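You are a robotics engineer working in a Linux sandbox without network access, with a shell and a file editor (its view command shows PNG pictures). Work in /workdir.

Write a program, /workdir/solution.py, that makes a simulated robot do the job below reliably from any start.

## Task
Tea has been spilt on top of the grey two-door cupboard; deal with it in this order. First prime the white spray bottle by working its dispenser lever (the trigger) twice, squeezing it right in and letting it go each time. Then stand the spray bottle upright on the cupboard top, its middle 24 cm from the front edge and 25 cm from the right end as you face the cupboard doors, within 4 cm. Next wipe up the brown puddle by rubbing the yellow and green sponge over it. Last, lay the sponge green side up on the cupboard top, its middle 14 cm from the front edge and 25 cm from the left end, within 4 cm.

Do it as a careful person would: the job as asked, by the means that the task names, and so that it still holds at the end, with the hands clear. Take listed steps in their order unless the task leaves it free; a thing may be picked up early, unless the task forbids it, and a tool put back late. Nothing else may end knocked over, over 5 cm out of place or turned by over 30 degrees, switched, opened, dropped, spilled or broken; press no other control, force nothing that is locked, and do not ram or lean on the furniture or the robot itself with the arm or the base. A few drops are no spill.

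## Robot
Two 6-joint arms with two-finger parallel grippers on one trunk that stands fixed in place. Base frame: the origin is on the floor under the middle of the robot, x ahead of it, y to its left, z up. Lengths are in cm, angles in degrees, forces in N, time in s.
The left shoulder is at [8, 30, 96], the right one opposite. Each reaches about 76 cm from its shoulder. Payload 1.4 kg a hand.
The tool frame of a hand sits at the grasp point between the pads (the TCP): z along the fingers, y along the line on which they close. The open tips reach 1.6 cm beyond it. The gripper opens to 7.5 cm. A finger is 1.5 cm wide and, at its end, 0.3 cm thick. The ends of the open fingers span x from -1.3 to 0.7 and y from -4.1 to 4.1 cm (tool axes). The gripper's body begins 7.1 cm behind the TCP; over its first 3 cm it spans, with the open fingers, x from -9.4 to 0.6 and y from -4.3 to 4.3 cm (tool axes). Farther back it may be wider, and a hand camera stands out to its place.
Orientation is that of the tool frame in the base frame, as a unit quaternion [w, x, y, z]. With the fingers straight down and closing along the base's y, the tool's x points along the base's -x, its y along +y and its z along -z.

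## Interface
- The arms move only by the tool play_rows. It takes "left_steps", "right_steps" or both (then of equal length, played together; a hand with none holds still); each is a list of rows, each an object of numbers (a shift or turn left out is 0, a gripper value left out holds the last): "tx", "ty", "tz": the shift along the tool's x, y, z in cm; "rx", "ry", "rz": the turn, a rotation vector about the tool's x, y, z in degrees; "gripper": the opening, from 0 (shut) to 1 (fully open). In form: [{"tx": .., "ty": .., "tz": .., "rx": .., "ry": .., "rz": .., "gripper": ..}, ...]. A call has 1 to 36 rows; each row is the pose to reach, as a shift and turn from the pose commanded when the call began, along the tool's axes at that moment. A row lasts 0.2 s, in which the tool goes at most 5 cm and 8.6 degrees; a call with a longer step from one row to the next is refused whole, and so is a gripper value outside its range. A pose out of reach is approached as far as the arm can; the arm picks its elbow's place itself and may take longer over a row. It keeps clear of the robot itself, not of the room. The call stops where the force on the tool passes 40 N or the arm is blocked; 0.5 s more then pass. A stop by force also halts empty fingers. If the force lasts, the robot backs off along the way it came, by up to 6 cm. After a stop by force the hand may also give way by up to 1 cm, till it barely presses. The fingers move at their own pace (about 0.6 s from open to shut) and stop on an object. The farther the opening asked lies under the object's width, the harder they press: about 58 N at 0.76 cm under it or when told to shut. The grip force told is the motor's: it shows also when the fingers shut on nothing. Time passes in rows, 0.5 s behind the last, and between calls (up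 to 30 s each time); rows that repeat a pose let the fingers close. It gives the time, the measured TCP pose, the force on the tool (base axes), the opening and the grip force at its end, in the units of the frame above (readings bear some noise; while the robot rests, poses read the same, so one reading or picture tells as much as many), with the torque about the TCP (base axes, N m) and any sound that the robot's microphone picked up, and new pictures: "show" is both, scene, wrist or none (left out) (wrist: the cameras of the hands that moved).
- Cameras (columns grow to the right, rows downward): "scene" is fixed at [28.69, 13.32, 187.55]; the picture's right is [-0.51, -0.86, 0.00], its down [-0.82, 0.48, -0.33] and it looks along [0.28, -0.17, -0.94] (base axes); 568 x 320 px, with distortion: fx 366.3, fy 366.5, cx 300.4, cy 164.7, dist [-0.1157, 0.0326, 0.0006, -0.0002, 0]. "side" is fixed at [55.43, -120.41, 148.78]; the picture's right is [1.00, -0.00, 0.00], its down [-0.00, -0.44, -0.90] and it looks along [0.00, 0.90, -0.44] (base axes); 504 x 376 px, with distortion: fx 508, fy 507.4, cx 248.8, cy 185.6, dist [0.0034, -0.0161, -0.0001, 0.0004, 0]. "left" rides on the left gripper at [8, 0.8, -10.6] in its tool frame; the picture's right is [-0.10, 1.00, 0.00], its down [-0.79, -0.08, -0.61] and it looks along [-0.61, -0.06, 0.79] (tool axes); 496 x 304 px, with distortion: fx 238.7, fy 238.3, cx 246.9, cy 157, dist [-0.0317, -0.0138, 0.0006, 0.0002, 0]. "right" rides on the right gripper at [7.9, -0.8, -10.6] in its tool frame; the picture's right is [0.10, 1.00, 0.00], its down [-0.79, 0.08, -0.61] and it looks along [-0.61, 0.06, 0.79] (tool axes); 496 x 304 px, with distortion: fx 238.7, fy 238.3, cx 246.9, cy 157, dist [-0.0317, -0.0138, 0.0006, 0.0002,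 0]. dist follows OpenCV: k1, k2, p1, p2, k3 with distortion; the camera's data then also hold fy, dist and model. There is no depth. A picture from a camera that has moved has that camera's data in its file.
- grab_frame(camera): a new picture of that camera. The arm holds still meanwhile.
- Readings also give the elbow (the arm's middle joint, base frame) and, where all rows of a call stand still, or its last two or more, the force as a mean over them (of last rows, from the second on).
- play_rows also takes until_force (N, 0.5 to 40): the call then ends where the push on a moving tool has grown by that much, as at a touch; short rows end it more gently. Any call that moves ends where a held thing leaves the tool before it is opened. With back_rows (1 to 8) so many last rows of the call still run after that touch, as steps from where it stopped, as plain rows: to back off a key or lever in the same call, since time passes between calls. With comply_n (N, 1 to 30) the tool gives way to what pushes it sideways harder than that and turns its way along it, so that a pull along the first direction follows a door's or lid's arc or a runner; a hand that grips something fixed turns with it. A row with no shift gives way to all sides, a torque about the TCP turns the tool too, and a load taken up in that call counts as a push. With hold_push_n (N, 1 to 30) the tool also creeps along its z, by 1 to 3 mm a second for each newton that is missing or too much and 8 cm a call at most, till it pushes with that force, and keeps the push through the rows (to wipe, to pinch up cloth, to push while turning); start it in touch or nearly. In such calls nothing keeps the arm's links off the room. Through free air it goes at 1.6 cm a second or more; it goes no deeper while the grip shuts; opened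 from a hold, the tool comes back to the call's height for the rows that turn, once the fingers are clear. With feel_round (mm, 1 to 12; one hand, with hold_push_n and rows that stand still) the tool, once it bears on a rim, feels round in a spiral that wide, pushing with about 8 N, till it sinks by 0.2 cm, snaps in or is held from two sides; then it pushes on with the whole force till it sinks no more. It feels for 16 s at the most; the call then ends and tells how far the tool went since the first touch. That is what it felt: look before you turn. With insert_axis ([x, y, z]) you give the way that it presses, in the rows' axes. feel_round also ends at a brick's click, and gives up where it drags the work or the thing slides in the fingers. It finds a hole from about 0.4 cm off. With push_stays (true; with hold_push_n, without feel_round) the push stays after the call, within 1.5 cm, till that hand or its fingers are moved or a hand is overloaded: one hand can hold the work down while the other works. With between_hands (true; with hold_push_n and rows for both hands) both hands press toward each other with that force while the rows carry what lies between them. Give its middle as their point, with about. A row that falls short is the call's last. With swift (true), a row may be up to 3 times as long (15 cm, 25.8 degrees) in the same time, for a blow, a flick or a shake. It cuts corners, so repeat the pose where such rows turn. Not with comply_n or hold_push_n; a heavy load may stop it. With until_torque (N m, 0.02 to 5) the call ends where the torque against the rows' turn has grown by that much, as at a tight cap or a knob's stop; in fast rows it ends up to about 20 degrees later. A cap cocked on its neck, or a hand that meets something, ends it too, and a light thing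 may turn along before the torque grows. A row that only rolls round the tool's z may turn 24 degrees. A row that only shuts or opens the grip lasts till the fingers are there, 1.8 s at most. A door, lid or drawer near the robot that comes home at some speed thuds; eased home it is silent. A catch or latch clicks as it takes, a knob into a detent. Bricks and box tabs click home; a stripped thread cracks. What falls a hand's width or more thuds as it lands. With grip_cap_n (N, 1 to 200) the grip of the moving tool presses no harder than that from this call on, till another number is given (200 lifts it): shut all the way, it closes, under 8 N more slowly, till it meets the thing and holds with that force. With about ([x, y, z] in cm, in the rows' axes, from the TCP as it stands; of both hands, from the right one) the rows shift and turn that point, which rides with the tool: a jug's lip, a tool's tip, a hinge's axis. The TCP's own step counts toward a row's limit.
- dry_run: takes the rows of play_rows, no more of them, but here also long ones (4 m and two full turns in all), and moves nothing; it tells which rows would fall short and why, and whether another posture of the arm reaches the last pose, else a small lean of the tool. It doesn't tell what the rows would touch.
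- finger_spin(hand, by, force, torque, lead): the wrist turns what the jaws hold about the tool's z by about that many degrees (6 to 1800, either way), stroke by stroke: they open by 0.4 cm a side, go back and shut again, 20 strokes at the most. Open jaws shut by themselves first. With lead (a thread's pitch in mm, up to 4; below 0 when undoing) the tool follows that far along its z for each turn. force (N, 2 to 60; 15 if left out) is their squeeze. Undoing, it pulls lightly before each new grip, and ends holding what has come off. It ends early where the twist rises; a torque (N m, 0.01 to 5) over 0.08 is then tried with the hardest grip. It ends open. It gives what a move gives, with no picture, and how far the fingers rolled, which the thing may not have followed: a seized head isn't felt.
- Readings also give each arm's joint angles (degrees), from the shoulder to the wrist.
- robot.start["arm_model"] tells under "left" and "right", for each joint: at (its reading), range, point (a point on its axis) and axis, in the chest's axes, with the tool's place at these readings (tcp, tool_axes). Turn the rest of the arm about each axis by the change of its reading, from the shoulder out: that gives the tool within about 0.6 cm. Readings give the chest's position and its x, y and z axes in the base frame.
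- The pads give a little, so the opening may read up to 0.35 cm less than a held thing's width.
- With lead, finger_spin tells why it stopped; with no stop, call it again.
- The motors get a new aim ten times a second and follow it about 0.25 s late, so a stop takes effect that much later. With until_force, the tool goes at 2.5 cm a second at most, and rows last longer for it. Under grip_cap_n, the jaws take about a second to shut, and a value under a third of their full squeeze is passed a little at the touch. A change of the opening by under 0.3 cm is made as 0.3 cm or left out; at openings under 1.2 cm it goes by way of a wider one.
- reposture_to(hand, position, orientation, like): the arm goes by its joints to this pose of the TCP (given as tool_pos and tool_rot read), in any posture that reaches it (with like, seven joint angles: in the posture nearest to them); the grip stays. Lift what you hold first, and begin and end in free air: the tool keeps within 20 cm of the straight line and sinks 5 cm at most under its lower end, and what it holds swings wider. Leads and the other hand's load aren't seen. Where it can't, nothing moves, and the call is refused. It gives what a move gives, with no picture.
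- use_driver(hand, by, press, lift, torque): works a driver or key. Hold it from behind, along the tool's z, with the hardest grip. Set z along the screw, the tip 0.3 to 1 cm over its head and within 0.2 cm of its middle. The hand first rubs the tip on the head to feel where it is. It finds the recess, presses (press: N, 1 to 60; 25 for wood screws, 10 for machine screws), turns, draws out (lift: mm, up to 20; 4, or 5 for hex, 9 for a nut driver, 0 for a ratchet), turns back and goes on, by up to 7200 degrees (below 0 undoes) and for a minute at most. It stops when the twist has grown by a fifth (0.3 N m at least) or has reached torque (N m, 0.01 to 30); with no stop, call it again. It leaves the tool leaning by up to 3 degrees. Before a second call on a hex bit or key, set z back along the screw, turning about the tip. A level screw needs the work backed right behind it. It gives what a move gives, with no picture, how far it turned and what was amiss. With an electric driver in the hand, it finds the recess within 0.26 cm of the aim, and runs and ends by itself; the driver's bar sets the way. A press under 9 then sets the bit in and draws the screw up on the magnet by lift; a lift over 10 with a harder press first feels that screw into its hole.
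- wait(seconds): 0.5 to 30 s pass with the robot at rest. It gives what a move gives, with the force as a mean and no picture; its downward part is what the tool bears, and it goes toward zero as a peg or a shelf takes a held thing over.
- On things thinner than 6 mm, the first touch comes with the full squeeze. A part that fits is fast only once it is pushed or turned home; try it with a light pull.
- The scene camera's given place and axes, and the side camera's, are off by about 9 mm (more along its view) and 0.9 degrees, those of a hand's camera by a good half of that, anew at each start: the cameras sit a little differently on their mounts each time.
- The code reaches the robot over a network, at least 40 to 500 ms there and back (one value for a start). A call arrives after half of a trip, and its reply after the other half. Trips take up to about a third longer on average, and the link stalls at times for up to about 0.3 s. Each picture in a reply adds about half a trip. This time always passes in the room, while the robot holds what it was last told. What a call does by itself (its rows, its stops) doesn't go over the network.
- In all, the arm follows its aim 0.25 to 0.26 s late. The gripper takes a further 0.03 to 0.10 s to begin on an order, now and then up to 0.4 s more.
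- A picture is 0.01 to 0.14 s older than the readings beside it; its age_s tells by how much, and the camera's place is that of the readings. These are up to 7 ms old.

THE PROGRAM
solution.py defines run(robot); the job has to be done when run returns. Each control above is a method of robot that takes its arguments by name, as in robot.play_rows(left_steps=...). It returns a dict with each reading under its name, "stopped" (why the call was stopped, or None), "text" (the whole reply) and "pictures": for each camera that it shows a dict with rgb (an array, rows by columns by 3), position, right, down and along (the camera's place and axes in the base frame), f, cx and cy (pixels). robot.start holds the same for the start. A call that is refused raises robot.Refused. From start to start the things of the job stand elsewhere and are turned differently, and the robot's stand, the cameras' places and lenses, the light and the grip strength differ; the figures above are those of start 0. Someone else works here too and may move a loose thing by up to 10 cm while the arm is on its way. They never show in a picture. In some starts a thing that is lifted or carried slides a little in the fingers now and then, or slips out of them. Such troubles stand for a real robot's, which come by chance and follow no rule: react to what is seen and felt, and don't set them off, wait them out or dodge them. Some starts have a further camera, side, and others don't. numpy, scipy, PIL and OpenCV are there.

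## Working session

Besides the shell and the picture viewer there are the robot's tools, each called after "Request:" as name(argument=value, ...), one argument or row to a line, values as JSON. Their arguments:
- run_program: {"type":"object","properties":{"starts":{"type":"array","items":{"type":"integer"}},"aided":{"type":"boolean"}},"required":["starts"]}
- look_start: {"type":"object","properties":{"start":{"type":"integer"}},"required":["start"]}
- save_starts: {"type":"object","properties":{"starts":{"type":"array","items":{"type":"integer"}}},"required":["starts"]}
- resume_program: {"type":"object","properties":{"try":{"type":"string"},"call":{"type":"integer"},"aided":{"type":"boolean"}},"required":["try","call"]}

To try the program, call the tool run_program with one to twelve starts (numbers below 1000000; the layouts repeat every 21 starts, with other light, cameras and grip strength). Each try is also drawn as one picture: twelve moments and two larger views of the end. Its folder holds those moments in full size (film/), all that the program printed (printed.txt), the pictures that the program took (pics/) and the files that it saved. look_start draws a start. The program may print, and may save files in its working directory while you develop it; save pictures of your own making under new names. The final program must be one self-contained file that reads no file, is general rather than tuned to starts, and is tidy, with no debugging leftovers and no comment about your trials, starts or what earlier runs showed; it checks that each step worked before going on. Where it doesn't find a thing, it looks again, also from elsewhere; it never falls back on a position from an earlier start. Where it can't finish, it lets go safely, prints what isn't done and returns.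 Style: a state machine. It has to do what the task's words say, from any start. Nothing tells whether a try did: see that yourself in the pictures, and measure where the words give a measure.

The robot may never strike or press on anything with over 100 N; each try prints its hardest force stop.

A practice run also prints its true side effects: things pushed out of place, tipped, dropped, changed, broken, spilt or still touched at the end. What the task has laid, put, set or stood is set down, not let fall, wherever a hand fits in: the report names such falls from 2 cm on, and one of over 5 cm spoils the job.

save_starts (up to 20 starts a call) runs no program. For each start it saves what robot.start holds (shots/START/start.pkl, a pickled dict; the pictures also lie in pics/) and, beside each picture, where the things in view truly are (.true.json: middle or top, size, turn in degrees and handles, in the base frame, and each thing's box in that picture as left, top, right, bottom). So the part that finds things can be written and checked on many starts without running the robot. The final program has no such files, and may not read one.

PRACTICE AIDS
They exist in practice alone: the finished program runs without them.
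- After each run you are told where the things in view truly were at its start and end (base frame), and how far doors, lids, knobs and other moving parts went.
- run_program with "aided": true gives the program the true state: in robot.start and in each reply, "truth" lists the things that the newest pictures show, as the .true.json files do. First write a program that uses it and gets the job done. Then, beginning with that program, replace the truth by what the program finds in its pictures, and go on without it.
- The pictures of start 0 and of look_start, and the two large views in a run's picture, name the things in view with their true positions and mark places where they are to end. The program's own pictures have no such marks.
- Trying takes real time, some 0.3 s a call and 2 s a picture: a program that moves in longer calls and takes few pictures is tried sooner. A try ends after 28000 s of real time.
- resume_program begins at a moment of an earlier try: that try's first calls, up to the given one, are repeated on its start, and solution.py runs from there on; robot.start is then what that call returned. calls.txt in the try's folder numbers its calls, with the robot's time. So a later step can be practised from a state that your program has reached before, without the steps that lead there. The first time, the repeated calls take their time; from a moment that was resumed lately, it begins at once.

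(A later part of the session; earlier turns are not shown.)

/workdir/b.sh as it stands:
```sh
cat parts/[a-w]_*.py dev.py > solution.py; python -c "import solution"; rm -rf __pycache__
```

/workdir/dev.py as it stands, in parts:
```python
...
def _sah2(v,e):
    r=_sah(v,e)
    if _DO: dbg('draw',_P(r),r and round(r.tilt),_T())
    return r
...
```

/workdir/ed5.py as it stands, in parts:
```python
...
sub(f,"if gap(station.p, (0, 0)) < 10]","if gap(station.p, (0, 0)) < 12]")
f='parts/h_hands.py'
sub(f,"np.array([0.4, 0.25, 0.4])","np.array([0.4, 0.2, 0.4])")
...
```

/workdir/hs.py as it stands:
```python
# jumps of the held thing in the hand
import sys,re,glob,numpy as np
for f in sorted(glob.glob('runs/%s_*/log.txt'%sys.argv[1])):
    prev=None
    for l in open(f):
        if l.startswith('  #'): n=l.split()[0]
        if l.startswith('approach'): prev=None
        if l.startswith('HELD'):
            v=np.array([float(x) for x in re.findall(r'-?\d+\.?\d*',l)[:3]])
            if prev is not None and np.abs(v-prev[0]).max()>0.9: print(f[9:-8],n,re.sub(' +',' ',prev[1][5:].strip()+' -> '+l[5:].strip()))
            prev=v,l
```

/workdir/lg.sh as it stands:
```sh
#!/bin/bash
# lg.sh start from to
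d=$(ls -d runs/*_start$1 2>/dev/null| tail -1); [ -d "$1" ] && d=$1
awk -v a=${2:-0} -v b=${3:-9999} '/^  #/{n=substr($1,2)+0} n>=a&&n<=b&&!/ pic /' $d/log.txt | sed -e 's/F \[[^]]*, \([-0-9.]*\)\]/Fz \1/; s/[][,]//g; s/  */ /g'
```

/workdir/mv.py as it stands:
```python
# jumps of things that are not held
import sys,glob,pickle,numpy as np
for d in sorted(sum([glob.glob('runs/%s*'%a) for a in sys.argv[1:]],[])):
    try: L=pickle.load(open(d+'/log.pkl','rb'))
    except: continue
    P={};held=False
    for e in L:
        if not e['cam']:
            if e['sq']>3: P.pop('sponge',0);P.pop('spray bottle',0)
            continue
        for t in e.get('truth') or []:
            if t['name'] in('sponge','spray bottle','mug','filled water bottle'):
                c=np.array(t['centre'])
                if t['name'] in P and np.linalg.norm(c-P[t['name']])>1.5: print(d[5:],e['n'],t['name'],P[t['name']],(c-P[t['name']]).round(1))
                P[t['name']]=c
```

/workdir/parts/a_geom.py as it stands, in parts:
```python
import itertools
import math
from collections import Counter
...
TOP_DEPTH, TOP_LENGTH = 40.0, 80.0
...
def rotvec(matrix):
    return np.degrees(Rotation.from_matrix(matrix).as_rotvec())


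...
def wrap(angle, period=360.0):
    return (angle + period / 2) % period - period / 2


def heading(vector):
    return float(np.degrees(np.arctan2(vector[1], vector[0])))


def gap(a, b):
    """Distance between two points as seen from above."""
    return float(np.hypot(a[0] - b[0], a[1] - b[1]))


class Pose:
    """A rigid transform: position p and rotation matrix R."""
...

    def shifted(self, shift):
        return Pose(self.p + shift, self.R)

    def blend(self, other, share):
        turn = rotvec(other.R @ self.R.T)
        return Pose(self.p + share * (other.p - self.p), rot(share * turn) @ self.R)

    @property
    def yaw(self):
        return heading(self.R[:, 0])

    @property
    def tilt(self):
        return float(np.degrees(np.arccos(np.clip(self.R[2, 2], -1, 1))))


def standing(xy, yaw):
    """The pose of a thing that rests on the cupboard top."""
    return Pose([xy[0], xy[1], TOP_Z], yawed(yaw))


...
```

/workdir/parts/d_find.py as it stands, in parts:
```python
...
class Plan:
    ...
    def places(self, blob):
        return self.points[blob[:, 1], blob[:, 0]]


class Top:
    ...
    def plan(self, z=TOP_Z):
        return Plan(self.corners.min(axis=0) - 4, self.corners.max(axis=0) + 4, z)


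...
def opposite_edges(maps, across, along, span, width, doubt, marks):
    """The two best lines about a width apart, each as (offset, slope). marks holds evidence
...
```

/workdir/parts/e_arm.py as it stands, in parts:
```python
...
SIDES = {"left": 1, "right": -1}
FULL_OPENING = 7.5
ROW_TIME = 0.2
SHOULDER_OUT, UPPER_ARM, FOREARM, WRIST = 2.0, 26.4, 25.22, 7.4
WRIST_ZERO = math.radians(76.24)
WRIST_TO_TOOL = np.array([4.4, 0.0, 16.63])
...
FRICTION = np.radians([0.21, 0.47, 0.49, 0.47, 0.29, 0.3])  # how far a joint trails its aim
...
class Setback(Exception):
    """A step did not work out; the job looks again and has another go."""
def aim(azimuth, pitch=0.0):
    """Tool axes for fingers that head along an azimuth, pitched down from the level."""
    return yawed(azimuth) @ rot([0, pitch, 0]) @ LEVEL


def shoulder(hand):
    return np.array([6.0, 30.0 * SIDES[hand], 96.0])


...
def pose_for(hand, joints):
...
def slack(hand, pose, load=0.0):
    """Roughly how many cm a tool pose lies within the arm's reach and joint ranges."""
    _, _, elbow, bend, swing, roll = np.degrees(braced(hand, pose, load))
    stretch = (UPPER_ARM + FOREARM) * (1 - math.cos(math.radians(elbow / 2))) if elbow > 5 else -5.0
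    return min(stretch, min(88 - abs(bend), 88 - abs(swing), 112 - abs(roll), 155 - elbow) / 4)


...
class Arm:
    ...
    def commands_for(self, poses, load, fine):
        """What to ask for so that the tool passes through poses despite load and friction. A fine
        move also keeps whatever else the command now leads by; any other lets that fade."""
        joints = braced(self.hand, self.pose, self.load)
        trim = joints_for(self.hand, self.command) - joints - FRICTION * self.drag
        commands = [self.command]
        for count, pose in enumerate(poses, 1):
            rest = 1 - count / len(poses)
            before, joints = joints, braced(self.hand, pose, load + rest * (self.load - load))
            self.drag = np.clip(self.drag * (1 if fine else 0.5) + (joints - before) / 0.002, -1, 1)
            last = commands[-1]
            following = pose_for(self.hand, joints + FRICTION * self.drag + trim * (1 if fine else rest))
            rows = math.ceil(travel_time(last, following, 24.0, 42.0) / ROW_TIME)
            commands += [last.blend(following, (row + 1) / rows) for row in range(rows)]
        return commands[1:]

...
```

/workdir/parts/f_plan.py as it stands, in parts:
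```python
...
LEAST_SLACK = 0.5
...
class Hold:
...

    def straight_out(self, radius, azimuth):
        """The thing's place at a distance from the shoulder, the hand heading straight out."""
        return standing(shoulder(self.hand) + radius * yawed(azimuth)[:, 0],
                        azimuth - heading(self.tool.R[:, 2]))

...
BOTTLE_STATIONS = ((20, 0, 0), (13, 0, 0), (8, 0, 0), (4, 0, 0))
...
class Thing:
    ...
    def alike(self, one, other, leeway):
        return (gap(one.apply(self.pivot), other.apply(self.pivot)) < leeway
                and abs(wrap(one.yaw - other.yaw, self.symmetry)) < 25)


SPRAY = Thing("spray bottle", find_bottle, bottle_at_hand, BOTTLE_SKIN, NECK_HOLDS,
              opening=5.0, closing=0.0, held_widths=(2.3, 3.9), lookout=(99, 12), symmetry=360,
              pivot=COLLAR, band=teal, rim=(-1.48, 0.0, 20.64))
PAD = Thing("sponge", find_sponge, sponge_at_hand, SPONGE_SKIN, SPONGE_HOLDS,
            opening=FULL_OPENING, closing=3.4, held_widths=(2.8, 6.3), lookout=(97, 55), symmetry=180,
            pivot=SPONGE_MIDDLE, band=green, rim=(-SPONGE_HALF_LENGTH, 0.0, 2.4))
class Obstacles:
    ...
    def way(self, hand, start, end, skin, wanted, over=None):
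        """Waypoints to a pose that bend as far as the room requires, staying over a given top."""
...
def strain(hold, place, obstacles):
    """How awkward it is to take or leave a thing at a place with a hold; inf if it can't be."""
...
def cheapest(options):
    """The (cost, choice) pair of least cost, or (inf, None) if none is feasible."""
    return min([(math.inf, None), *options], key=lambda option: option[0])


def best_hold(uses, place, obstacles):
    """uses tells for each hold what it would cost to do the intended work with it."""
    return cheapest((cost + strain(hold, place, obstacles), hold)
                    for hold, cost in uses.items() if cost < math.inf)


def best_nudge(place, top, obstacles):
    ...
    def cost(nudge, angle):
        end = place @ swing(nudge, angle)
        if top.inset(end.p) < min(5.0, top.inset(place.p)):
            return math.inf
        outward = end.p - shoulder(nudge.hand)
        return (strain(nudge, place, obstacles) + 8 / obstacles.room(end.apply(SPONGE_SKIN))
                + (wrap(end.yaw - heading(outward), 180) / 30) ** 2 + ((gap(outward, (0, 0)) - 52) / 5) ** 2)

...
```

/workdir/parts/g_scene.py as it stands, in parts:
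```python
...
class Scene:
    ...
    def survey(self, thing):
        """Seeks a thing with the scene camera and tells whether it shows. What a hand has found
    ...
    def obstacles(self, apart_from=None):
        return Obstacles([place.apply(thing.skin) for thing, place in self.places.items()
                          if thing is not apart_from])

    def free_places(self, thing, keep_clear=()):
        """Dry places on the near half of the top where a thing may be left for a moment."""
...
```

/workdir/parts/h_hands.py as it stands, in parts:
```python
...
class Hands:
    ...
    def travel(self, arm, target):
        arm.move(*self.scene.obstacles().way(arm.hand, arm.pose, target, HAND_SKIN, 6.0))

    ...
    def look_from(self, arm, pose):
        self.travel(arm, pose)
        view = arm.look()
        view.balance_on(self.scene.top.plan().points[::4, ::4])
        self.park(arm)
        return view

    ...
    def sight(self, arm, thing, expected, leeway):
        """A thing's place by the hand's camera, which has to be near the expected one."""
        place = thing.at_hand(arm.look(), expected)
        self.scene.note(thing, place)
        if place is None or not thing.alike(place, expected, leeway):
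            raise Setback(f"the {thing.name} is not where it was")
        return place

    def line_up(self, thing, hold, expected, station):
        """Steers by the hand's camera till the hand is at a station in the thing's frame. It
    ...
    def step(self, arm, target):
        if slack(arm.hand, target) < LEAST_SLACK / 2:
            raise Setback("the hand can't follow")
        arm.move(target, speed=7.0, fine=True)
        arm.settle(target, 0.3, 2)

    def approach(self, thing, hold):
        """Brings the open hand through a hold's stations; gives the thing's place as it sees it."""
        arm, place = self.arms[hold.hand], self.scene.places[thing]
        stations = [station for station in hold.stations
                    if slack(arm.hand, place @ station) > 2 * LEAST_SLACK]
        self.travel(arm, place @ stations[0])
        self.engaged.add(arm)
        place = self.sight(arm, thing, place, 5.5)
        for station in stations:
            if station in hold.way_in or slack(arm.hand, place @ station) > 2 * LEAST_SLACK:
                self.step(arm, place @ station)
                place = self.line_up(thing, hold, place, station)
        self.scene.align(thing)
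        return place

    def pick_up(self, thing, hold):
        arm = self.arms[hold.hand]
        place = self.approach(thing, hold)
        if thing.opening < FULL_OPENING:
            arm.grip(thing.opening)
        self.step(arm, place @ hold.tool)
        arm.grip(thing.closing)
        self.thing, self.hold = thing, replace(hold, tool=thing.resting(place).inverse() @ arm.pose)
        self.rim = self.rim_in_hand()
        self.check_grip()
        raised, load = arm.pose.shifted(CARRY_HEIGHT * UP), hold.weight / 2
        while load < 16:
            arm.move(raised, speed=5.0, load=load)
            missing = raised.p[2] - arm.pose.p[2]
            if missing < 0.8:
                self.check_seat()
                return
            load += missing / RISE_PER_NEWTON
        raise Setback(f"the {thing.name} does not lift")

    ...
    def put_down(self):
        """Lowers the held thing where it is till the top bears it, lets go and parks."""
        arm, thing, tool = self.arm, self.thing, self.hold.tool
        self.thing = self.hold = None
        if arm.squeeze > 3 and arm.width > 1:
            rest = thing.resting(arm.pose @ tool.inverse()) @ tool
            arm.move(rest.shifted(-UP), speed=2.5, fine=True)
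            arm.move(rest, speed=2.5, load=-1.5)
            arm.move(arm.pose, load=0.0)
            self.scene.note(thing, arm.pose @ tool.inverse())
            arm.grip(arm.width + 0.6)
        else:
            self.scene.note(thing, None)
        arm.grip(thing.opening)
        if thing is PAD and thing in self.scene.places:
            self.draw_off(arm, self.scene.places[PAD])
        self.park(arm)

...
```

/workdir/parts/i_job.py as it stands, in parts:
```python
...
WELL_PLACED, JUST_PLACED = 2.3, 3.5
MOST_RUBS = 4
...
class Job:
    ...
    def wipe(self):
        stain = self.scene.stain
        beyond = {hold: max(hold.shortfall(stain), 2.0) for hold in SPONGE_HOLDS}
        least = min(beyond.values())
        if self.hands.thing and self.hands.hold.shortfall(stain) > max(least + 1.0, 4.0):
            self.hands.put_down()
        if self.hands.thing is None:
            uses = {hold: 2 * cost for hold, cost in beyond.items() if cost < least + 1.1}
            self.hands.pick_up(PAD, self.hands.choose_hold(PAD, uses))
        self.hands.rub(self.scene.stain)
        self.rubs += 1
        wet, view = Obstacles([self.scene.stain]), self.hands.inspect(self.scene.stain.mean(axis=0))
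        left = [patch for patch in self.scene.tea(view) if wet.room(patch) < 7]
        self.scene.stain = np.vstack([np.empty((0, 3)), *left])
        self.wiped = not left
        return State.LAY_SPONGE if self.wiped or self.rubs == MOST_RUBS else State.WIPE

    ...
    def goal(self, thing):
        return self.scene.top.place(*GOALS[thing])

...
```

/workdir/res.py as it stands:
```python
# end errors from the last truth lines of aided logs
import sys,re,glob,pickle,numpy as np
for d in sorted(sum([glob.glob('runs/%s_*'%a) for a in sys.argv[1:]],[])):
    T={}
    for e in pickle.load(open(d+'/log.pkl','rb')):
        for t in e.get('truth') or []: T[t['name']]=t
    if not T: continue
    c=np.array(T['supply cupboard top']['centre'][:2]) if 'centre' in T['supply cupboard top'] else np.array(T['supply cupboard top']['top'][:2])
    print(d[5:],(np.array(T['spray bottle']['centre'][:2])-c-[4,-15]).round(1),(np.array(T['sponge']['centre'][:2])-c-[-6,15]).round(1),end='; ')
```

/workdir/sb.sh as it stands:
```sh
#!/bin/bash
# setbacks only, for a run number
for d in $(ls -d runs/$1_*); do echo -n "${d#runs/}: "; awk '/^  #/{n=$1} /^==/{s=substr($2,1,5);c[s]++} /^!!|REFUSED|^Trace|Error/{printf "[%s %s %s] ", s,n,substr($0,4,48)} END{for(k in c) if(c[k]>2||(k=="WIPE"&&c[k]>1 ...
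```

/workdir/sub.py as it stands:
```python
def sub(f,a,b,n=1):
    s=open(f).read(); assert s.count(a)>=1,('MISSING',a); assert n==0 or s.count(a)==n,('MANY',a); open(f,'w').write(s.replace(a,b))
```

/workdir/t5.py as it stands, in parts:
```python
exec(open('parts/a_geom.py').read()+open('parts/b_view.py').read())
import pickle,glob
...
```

```bash
cd /workdir && python - <<'E'
from sub import sub
sub('parts/h_hands.py','''        """Brings the open hand through a hold's stations; gives the thing's place as it sees it."""
        arm, place = self.arms[hold.hand], self.scene.places[thing]
        stations = [station for station in hold.stations
                    if slack(arm.hand, place @ station) > 2 * LEAST_SLACK]
        self.travel(arm, place @ stations[0])
        self.engaged.add(arm)
        place = self.sight(arm, thing, place, 5.5)
''','''        """Brings the open hand through a hold's stations; gives the thing's place as it sees it."""
        arm, expected = self.arms[hold.hand], self.scene.places[thing]
        stations = [station for station in hold.stations
                    if station in hold.way_in or slack(arm.hand, expected @ station) > 2 * LEAST_SLACK]
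        self.travel(arm, expected @ stations[0])
        self.engaged.add(arm)
        place = self.sight(arm, thing, expected, 5.5)
''')
sub('parts/h_hands.py','''                place = self.line_up(thing, hold, place, station)
''','''                place = self.line_up(thing, hold, place, station)
            if station in hold.way_in and not thing.alike(place, expected, 3.0):
                raise Setback(f"the {thing.name} may have been moved")
''')
sub('parts/h_hands.py','''        place = self.approach(thing, hold)
        if thing.opening''','''        place = self.approach(thing, hold)
        self.scene.survey(PAD if thing is SPRAY else SPRAY)
        if thing.opening''')
sub('parts/a_geom.py','''import itertools
import math''','''"""Primes a spray bottle, stands it aside, wipes up spilt tea and lays the sponge down.

The scene camera finds the cupboard top, the things and the tea, and checks the results; each
hand steers by its own camera. Job, at the end of the file, is the state machine. Lengths are in
cm, forces in N and angles in degrees unless radians are named.
"""

import itertools
import math''')
sub('parts/a_geom.py','''
    @property
    def tilt(self):
        return float(np.degrees(np.arccos(np.clip(self.R[2, 2], -1, 1))))
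''','')
sub('dev.py','r and round(r.tilt),','')
E
cat parts/[a-w]_*.py > final.py; python -m pyflakes final.py 2>&1 | head; awk 'length>100{c++} length>104{print FILENAME":"FNR": "length} END{print c}' final.py | tr '\n' ' '
python - <<'E'
import re,ast,collections
s=open('/workdir/final.py').read();t=ast.parse(s);c=collections.Counter(re.findall(r'\w+',s))
for n in ast.walk(t):
    nm=getattr(n,'name',None) or (n.id if isinstance(n,ast.Name) and isinstance(n.ctx,ast.Store) else n.attr if isinstance(n,ast.Attribute) and isinstance(n.ctx,ast.Store) else None)
    if nm and c[nm]==1: print('unused',nm)
E
which black ruff autopep8 pycodestyle
```

```text
python3.13: No module named pyflakes
final.py:753: 105 final.py:846: 107 final.py:859: 106 final.py:962: 109 final.py:1228: 108 final.py:1322: 106 17 unused numpy
unused __matmul__
unused prepare
unused prime
unused stand_bottle
unused wipe
unused lay_sponge
unused reviewwhich: no black in (/usr/local/sbin:/usr/local/bin:/usr/sbin:/usr/bin:/sbin:/bin)
which: no ruff in (/usr/local/sbin:/usr/local/bin:/usr/sbin:/usr/bin:/sbin:/bin)
which: no autopep8 in (/usr/local/sbin:/usr/local/bin:/usr/sbin:/usr/bin:/sbin:/bin)
which: no pycodestyle in (/usr/local/sbin:/usr/local/bin:/usr/sbin:/usr/bin:/sbin:/bin)
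```

```bash
cd /workdir && awk 'length>100{print FILENAME":"FNR":"$0}' parts/[a-w]_*.py | cut -c7-
```

```text
d_find.py:103:        begins = [0.3 * np.convolve(along(*pair), onset, "same") for pair in zip((front, back), sides)]
d_find.py:105:        end_score, ends = opposite_edges((right, left), plan.ys, plan.xs, (sides[0][0], sides[1][0]),
e_arm.py:109:        return Pose(self.reading[f"{self.hand}_tool_pos"], Rotation.from_quat([*axis, w]).as_matrix())
e_arm.py:124:            rows = [dict(zip(("tx", "ty", "tz", "rx", "ry", "rz"), map(float, [*s.p, *rotvec(s.R)])))
e_arm.py:160:            following = pose_for(self.hand, joints + FRICTION * self.drag + trim * (1 if fine else rest))
f_plan.py:57:                 for hold in holds((1.5, 0, 19.0), side * (90 + skew), 0.3, BOTTLE_STATIONS + ((0, 0, 0),),
f_plan.py:70:          for hold in holds((0, 0, 2.6), azimuth, 0, SPONGE_STATIONS[:1], pitch, dislike=(47 - pitch) / 6)
f_plan.py:111:            opening=FULL_OPENING, closing=3.4, held_widths=(2.8, 6.3), lookout=(97, 55), symmetry=180,
f_plan.py:166:    """The nudge and its angle that leave the sponge lengthwise before a hand and well on the top."""
f_plan.py:173:                + (wrap(end.yaw - heading(outward), 180) / 30) ** 2 + ((gap(outward, (0, 0)) - 52) / 5) ** 2)
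h_hands.py:42:        for (aside, azimuth), (hand, side) in itertools.product(((22, 10), (14, 25)), SIDES.items()):
h_hands.py:59:            finds = (thing.at_hand(view, rough) or rough for view in self.other_views(*thing.lookout)
h_hands.py:99:                    if station in hold.way_in or slack(arm.hand, expected @ station) > 2 * LEAST_SLACK]
h_hands.py:157:        for corner in self.scene.obstacles(self.thing).way(arm.hand, start, end, skin, 4.0, self.scene.top):
h_hands.py:203:            if thing is PAD and all(strain(hold, place, obstacles) == math.inf for hold in thing.holds):
h_hands.py:251:            _, spot = cheapest((strain(hold, spot, obstacles) + best_hold(uses, spot, obstacles)[0], spot)
i_job.py:152:            return thing in self.scene.places and gap(self.scene.places[thing].p, self.goal(thing)) < 4
```

```bash
cd /workdir && python - <<'E'
from sub import sub
P='parts/'
sub(P+'d_find.py','''onset, "same") for pair in zip''','''onset, "same")
                  for pair in zip''')
sub(P+'d_find.py','''        end_score, ends = opposite_edges((right, left), plan.ys, plan.xs, (sides[0][0], sides[1][0]),
                                         TOP_LENGTH, 0.9 + 1.2 * slant, marks)
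        span = [offset + slope * (sides[0][0] + sides[1][0]) / 2 for offset, slope in ends]''','''        depth = [offset for offset, _ in sides]
        end_score, ends = opposite_edges((right, left), plan.ys, plan.xs, depth, TOP_LENGTH,
                                         0.9 + 1.2 * slant, marks)
        span = [offset + slope * np.mean(depth) for offset, slope in ends]''')
sub(P+'e_arm.py','''        return Pose(self.reading[f"{self.hand}_tool_pos"], Rotation.from_quat([*axis, w]).as_matrix())''','''        R = Rotation.from_quat([*axis, w]).as_matrix()
        return Pose(self.reading[f"{self.hand}_tool_pos"], R)''')
sub(P+'e_arm.py','''            rows = [dict(zip(("tx", "ty", "tz", "rx", "ry", "rz"), map(float, [*s.p, *rotvec(s.R)])))
                    for s in steps]''','''            rows = [dict(zip(ROW_KEYS, map(float, [*step.p, *rotvec(step.R)]))) for step in steps]''')
sub(P+'e_arm.py','''ROW_TIME = 0.2
''','''ROW_TIME = 0.2
ROW_KEYS = ("tx", "ty", "tz", "rx", "ry", "rz")
''')
sub(P+'e_arm.py','''            last = commands[-1]
            following = pose_for(self.hand, joints + FRICTION * self.drag + trim * (1 if fine else rest))''','''            lead = FRICTION * self.drag + trim * (1 if fine else rest)
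            last, following = commands[-1], pose_for(self.hand, joints + lead)''')
sub(P+'f_plan.py','''side * (90 + skew), 0.3, BOTTLE_STATIONS + ((0, 0, 0),),
                                   dislike=''','''side * (90 + skew), 0.3,
                                   BOTTLE_STATIONS + ((0, 0, 0),), dislike=''')
sub(P+'f_plan.py','''SPONGE_STATIONS[:1], pitch, dislike''','''SPONGE_STATIONS[:1], pitch,
                            dislike''')
sub(P+'f_plan.py','''lookout=(97, 55), symmetry=180,
            pivot''','''lookout=(97, 55),
            symmetry=180, pivot''')
sub(P+'f_plan.py','''"""The nudge and its angle that leave the sponge lengthwise before a hand and well on the top."""''','''"""The nudge and angle that leave the sponge lengthwise before a hand, well on the top."""''')
sub(P+'f_plan.py','''        outward = end.p - shoulder(nudge.hand)
''','''        askew = wrap(end.yaw - heading(end.p - shoulder(nudge.hand)), 180)
''')
sub(P+'f_plan.py','''(wrap(end.yaw - heading(outward), 180) / 30) ** 2 + ((gap(outward, (0, 0)) - 52) / 5) ** 2)''','''(askew / 30) ** 2 + ((gap(end.p, shoulder(nudge.hand)) - 52) / 5) ** 2)''')
sub(P+'f_plan.py','''    def straight_out(self''','''    def stops_at(self, station, place):
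        return station in self.way_in or slack(self.hand, place @ station) > 2 * LEAST_SLACK

    def straight_out(self''')
sub(P+'h_hands.py','''        stations = [station for station in hold.stations
                    if station in hold.way_in or slack(arm.hand, expected @ station) > 2 * LEAST_SLACK]''','''        stations = [station for station in hold.stations if hold.stops_at(station, expected)]''')
sub(P+'h_hands.py','''            if station in hold.way_in or slack(arm.hand, place @ station) > 2 * LEAST_SLACK:''','''            if hold.stops_at(station, place):''')
sub(P+'h_hands.py','''        for (aside, azimuth), (hand, side) in itertools.product(((22, 10), (14, 25)), SIDES.items()):
            yield self.look_from(self.arms[hand],
                                 Pose([41, aside * side, height], aim(-azimuth * side, pitch)))''','''        for aside, azimuth in ((22, 10), (14, 25)):
            for hand, side in SIDES.items():
                yield self.look_from(self.arms[hand],
                                     Pose([41, aside * side, height], aim(-azimuth * side, pitch)))''')
sub(P+'h_hands.py','''or rough for view in''','''or rough
                     for view in''')
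sub(P+'h_hands.py','''        for corner in self.scene.obstacles(self.thing).way(''','''        for corner in obstacles.way(''')
sub(P+'h_hands.py','''        arm = self.arm
        skin = np''','''        arm, obstacles = self.arm, self.scene.obstacles(self.thing)
        skin = np''')
sub(P+'h_hands.py','''all(strain(hold, place, obstacles) == math.inf for hold in thing.holds):''','''not best_hold(dict.fromkeys(PAD.holds, 0.0), place, obstacles)[1]:''')
sub(P+'h_hands.py','''            _, spot = cheapest((strain(hold, spot, obstacles) + best_hold(uses, spot, obstacles)[0], spot)
                               for place in self.scene.free_places(thing)
                               for spot in (place, standing(place.p, place.yaw + 180))
                               if strain(hold, spot, obstacles) < math.inf)''','''            _, spot = cheapest((effort + best_hold(uses, spot, obstacles)[0], spot)
                               for place in self.scene.free_places(thing)
                               for spot in (place, standing(place.p, place.yaw + 180))
                               if (effort := strain(hold, spot, obstacles)) < math.inf)''')
sub(P+'i_job.py','''            return thing in self.scene.places and gap(self.scene.places[thing].p, self.goal(thing)) < 4''','''            place = self.scene.places.get(thing)
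            return place and gap(place.p, self.goal(thing)) < JUST_PLACED''')
sub(P+'i_job.py','self.rubs == MOST_RUBS','self.rubs >= MOST_RUBS')
E
awk 'length>100{print FILENAME":"FNR":"$0}' parts/[a-w]_*.py; sh b.sh; python -c "import solution" && echo ok
```

```text
ok
```

Request:
run_program(
  starts=[1009,2020,3028,40007,50020,600016,700012,812345],
  aided=true,
)

```text
start 1009: the program ran to its end; ended at 241 s after 191 calls; force stops 0; side effects: none; picture: runs/024_start1009/film.png
truly, at the start (base frame, cm): spray bottle trigger middle [61.7, 13.6, 102.5], turned to -0.0 degrees (shut 0.0, open 20.0); spray bottle middle [64.9, 15.4, 93.5], turned 28.0 degrees; supply cupboard top top [74.8, 0.0, 80.0], turned -90.0 degrees; sponge middle [63.3, -24.2, 81.6]; mug middle [83.0, -33.0, 84.7], turned 180.0 degrees
truly, at the end (base frame, cm): spray bottle trigger middle [75.5, -15.8, 102.5], turned to -0.0 degrees (shut 0.0, open 20.0); spray bottle middle [79.1, -15.0, 93.5], turned 13.0 degrees; supply cupboard top top [74.8, 0.0, 80.0], turned -90.0 degrees; sponge middle [69.9, 14.6, 81.6]
truly, parts that move: spray bottle trigger turns from 0 (shut) to 20 (open) degrees: -0 at the start, -0 to 20 on the way, -0 at the end; right supply cupboard door turns from 0 (shut) to 108 (open) degrees: 0 at the start, 0 to 0 on the way, 0 at the end; left supply cupboard door turns from 0 (shut) to 108 (open) degrees: 0 at the start, 0 to 0 on the way, 0 at the end

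start 2020: the program ran to its end; ended at 335 s after 239 calls; force stops 0; side effects: none; picture: runs/024_start2020/film.png
truly, at the start (base frame, cm): spray bottle trigger middle [64.9, 17.5, 102.5], turned to -0.0 degrees (shut 0.0, open 20.0); spray bottle middle [62.4, 14.9, 93.5], turned -134.0 degrees; supply cupboard top top [74.8, 0.0, 80.0], turned -90.0 degrees; sponge middle [62.1, -20.2, 81.6]; mug middle [83.0, -33.0, 84.7], turned 180.0 degrees
truly, at the end (base frame, cm): spray bottle trigger middle [83.8, -14.7, 102.5], turned to -0.0 degrees (shut 0.0, open 20.0); spray bottle middle [80.2, -15.3, 93.5], turned -170.0 degrees; supply cupboard top top [74.8, 0.0, 80.0], turned -90.0 degrees; sponge middle [69.8, 14.6, 81.6]
truly, parts that move: spray bottle trigger turns from 0 (shut) to 20 (open) degrees: -0 at the start, -0 to 20 on the way, -0 at the end; right supply cupboard door turns from 0 (shut) to 108 (open) degrees: 0 at the start, 0 to 0 on the way, 0 at the end; left supply cupboard door turns from 0 (shut) to 108 (open) degrees: 0 at the start, 0 to 0 on the way, 0 at the end

start 3028: the program ran to its end; ended at 261 s after 200 calls; force stops 0; side effects: none; picture: runs/024_start3028/film.png
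truly, at the start (base frame, cm): spray bottle trigger middle [64.9, 17.5, 102.5], turned to -0.0 degrees (shut 0.0, open 20.0); spray bottle middle [62.4, 14.9, 93.5], turned -134.0 degrees; supply cupboard top top [74.8, 0.0, 80.0], turned -90.0 degrees; sponge middle [62.1, -20.2, 81.6]; mug middle [83.0, -33.0, 84.7], turned 180.0 degrees
truly, at the end (base frame, cm): spray bottle trigger middle [83.2, -13.3, 102.5], turned to -0.0 degrees (shut 0.0, open 20.0); spray bottle middle [79.7, -14.3, 93.5], turned -163.0 degrees; supply cupboard top top [74.8, 0.0, 80.0], turned -90.0 degrees; sponge middle [69.6, 14.7, 81.6]
truly, parts that move: spray bottle trigger turns from 0 (shut) to 20 (open) degrees: -0 at the start, -0 to 20 on the way, -0 at the end; right supply cupboard door turns from 0 (shut) to 108 (open) degrees: 0 at the start, 0 to 0 on the way, 0 at the end; left supply cupboard door turns from 0 (shut) to 108 (open) degrees: 0 at the start, 0 to 0 on the way, 0 at the end

start 40007: the program ran to its end; ended at 272 s after 205 calls; force stops 0; side effects: none; picture: runs/024_start40007/film.png
truly, at the start (base frame, cm): spray bottle trigger middle [57.0, 10.3, 102.5], turned to -0.0 degrees (shut 0.0, open 20.0); spray bottle middle [58.8, 7.1, 93.5], turned -61.0 degrees; supply cupboard top top [69.8, -10.0, 80.0], turned -90.0 degrees; sponge middle [53.3, -26.7, 81.6]; mug middle [78.0, -43.0, 84.7], turned 180.0 degrees; filled water bottle middle [82.8, 25.0, 91.0], turned -180.0 degrees
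truly, at the end (base frame, cm): spray bottle trigger middle [75.2, -21.2, 102.5], turned to -0.0 degrees (shut 0.0, open 20.0); spray bottle middle [74.5, -24.8, 93.5], turned -101.0 degrees; supply cupboard top top [69.8, -10.0, 80.0], turned -90.0 degrees; sponge middle [64.5, 3.7, 81.6]; bottle cap middle [82.8, 25.0, 101.6], turned 180.0 degrees
truly, parts that move: spray bottle trigger turns from 0 (shut) to 20 (open) degrees: -0 at the start, -0 to 20 on the way, -0 at the end; right supply cupboard door turns from 0 (shut) to 108 (open) degrees: 0 at the start, 0 to 0 on the way, 0 at the end; left supply cupboard door turns from 0 (shut) to 108 (open) degrees: 0 at the start, 0 to 0 on the way, 0 at the end

start 50020: the program ran to its end; ended at 347 s after 209 calls; force stops 0; side effects: none; picture: runs/024_start50020/film.png
truly, at the start (base frame, cm): spray bottle trigger middle [65.5, 3.1, 102.5], turned to -0.0 degrees (shut 0.0, open 20.0); spray bottle middle [63.2, 5.9, 93.5], turned 130.0 degrees; supply cupboard top top [74.8, -10.0, 80.0], turned -90.0 degrees; sponge middle [63.4, -33.3, 81.6]
truly, at the end (base frame, cm): spray bottle trigger middle [80.1, -28.6, 102.5], turned to -0.0 degrees (shut 0.0, open 20.0); spray bottle middle [79.3, -25.0, 93.5], turned 103.0 degrees; supply cupboard top top [74.8, -10.0, 80.0], turned -90.0 degrees; sponge middle [69.1, 4.8, 81.6]
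truly, parts that move: spray bottle trigger turns from 0 (shut) to 20 (open) degrees: -0 at the start, -0 to 20 on the way, -0 at the end; right supply cupboard door turns from 0 (shut) to 108 (open) degrees: 0 at the start, 0 to 0 on the way, 0 at the end; left supply cupboard door turns from 0 (shut) to 108 (open) degrees: 0 at the start, 0 to 0 on the way, 0 at the end

start 600016: the program ran to its end; ended at 276 s after 203 calls; force stops 0; side effects: none; picture: runs/024_start600016/film.png
truly, at the start (base frame, cm): spray bottle trigger middle [64.9, 17.5, 102.5], turned to -0.0 degrees (shut 0.0, open 20.0); spray bottle middle [62.4, 14.9, 93.5], turned -134.0 degrees; supply cupboard top top [74.8, 0.0, 80.0], turned -90.0 degrees; sponge middle [62.1, -20.2, 81.6]; mug middle [83.0, -33.0, 84.7], turned 180.0 degrees
truly, at the end (base frame, cm): spray bottle trigger middle [83.3, -12.4, 102.5], turned to -0.0 degrees (shut 0.0, open 20.0); spray bottle middle [79.8, -13.6, 93.5], turned -162.0 degrees; supply cupboard top top [74.8, 0.0, 80.0], turned -90.0 degrees; sponge middle [69.3, 14.7, 81.6]
truly, parts that move: spray bottle trigger turns from 0 (shut) to 20 (open) degrees: -0 at the start, -0 to 20 on the way, -0 at the end; right supply cupboard door turns from 0 (shut) to 108 (open) degrees: 0 at the start, 0 to 0 on the way, 0 at the end; left supply cupboard door turns from 0 (shut) to 108 (open) degrees: 0 at the start, 0 to 0 on the way, 0 at the end

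start 700012: the program ran to its end; ended at 371 s after 217 calls; force stops 0; side effects: none; picture: runs/024_start700012/film.png
truly, at the start (base frame, cm): spray bottle trigger middle [65.5, 3.1, 102.5], turned to -0.0 degrees (shut 0.0, open 20.0); spray bottle middle [63.2, 5.9, 93.5], turned 130.0 degrees; supply cupboard top top [74.8, -10.0, 80.0], turned -90.0 degrees; sponge middle [63.4, -33.3, 81.6]
truly, at the end (base frame, cm): spray bottle trigger middle [81.3, -27.8, 102.5], turned to -0.0 degrees (shut 0.0, open 20.0); spray bottle middle [80.5, -24.3, 93.5], turned 102.0 degrees; supply cupboard top top [74.8, -10.0, 80.0], turned -90.0 degrees; sponge middle [69.3, 4.8, 81.6]
truly, parts that move: spray bottle trigger turns from 0 (shut) to 20 (open) degrees: -0 at the start, -0 to 20 on the way, -0 at the end; right supply cupboard door turns from 0 (shut) to 108 (open) degrees: 0 at the start, 0 to 0 on the way, 0 at the end; left supply cupboard door turns from 0 (shut) to 108 (open) degrees: 0 at the start, 0 to 0 on the way, 0 at the end

start 812345: the program ran to its end; ended at 327 s after 200 calls; force stops 0; side effects: none; picture: runs/024_start812345/film.png
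truly, at the start (base frame, cm): spray bottle trigger middle [57.0, 10.3, 102.5], turned to -0.0 degrees (shut 0.0, open 20.0); spray bottle middle [58.8, 7.1, 93.5], turned -61.0 degrees; supply cupboard top top [69.8, -10.0, 80.0], turned -90.0 degrees; sponge middle [53.3, -26.7, 81.6]; mug middle [78.0, -43.0, 84.7], turned 180.0 degrees; filled water bottle middle [82.8, 25.0, 91.0], turned -180.0 degrees
truly, at the end (base frame, cm): spray bottle trigger middle [74.2, -20.5, 102.5], turned to -0.0 degrees (shut 0.0, open 20.0); spray bottle middle [74.2, -24.1, 93.5], turned -90.0 degrees; supply cupboard top top [69.8, -10.0, 80.0], turned -90.0 degrees; sponge middle [64.1, 3.5, 81.6]; bottle cap middle [82.8, 25.0, 101.6], turned 180.0 degrees
truly, parts that move: spray bottle trigger turns from 0 (shut) to 20 (open) degrees: -0 at the start, -0 to 20 on the way, -0 at the end; right supply cupboard door turns from 0 (shut) to 108 (open) degrees: 0 at the start, 0 to 0 on the way, 0 at the end; left supply cupboard door turns from 0 (shut) to 108 (open) degrees: 0 at the start, 0 to 0 on the way, 0 at the end
```

```bash
cd /workdir && ./sb.sh 024; python res.py 024; echo; python hs.py 024; python mv.py 024;  grep -h "^draw " runs/02[34]*/log.txt | sed 's/.*top//' | awk '{print $1}' | sort | uniq -c
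```

```text
024_start2020: [WIPE #124 the sponge is not in the fingers] WIPE*2 
024_start1009 [0.3 0. ] [ 1.1 -0.4]; 024_start2020 [ 1.4 -0.3] [ 1.  -0.4]; 024_start3028 [0.9 0.7] [ 0.8 -0.3]; 024_start40007 [0.7 0.2] [ 0.7 -1.3]; 024_start50020 [0.5 0. ] [ 0.3 -0.2]; 024_start600016 [1.  1.4] [ 0.5 -0.3]; 024_start700012 [1.7 0.7] [ 0.5 -0.2]; 024_start812345 [0.4 0.9] [ 0.3 -1.5]; 
     70 83.2
```

```bash
cd /workdir && ./lg.sh 2020 116 130 | sed 's/trueB([^)]*)//' | cut -c1-150; for d in runs/02[1-4]*; do echo -n "$(grep -c click $d/log.txt) "; done; echo; grep -h click runs/02[1-4]*/log.txt | sed 's/.* w \([0-9.]*\) .*/\1/' | sort -n | sed -n '1p;2p;$p' | tr '\n' ' '; grep -h "heard" runs/02[1-4]*/log.txt | sed 's/.*heard//' | sort | uniq -c; for d in runs/02[1-4]*; do ls $d/pics | grep -c "^000_side"; done | sort | uniq -c
```

```text
near sponge (60.8 -19.2 79.8 y21)  trueS(60.8 -19.8 81.6 top83.2 y17)
 #117 t150.9 R n4 55.3 -21.13 82.11 az16 p41 Fz -0.6 w 7.42 0.1 
near sponge (60.8 -19.2 79.8 y21)  trueS(60.8 -19.8 81.6 top83.2 y17)
 quality 0.83 (80.0 -14.9 80.0 y8)
survey spray bottle (80.0 -14.9 80.0 y8) shift 0.55 3.37 top 74.93 1.07  trueS(60.8 -19.8 81.6 top83.2 y17)
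 #120 t153.5 R n5 58.71 -20.09 82.27 az16 p40 Fz 1.0 w 7.42 0.1 
 #121 t154.8 R n2 59.05 -19.97 82.61 az16 p39 Fz 1.0 w 3.51 7.7 stopped in row 2 (right hand): the held thing left the tool; the commanded pose is now
 #122 t155.8 R n2 59.14 -20.04 82.68 az16 p39 Fz 0.0 w 3.54 8.0 
HELD 2.07 -0.23 -0.88 yaw1 tiltNone 83.5 w 3.54
rim -0.05
 #124 t157.8 R n5 59.03 -20.13 84.51 az16 p40 Fz -3.4 w 4.09 2.4 
!! the sponge is not in the fingers
near sponge None  trueS(61.1 -19.7 83.5 top85.3 y17)
 #125 t159.0 R n2 59.04 -20.12 84.64 az16 p40 Fz -2.4 w 7.51 0.1 
 #126 t161.9 R n11 48.53 -23.14 88.96 az16 p40 Fz -1.1 w 7.51 0.0 
 #127 t164.3 R n9 41.02 -35.97 107.94 az-0 p-0 Fz 2.2 w 7.51 0.0 
== WIPE
survey sponge (60.9 -19.3 80.0 y-164) shift 0.55 3.37 top 74.93 1.07  trueS(60.9 -19.8 81.6 top83.2 y17)
 #129 t167.6 L n11 40.97 21.89 97.2 az-10 p55 Fz -1.7 w 7.48 0.0 
2 2 2 2 2 2 2 2 2 2 2 2 2 2 2 2 2 2 2 2 2 2 2 2 2 2 2 2 2 2 2 2 2 2 2 2 2 2 2 2 
4.98 5.02 5.31      80 ': 'click'}
     40 2
```

```bash
cd /workdir && python - <<'E'
from sub import sub
sub('parts/h_hands.py','if arm.squeeze > 3 and arm.width > 1:','if arm.squeeze > 1 and arm.width > 1:')
E
cat parts/[a-w]_*.py > solution.py; python -c "import solution" && wc -l solution.py; grep -n -i -E "truth|dbg|open\(|pickle" solution.py
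```

```text
1548 solution.py
```

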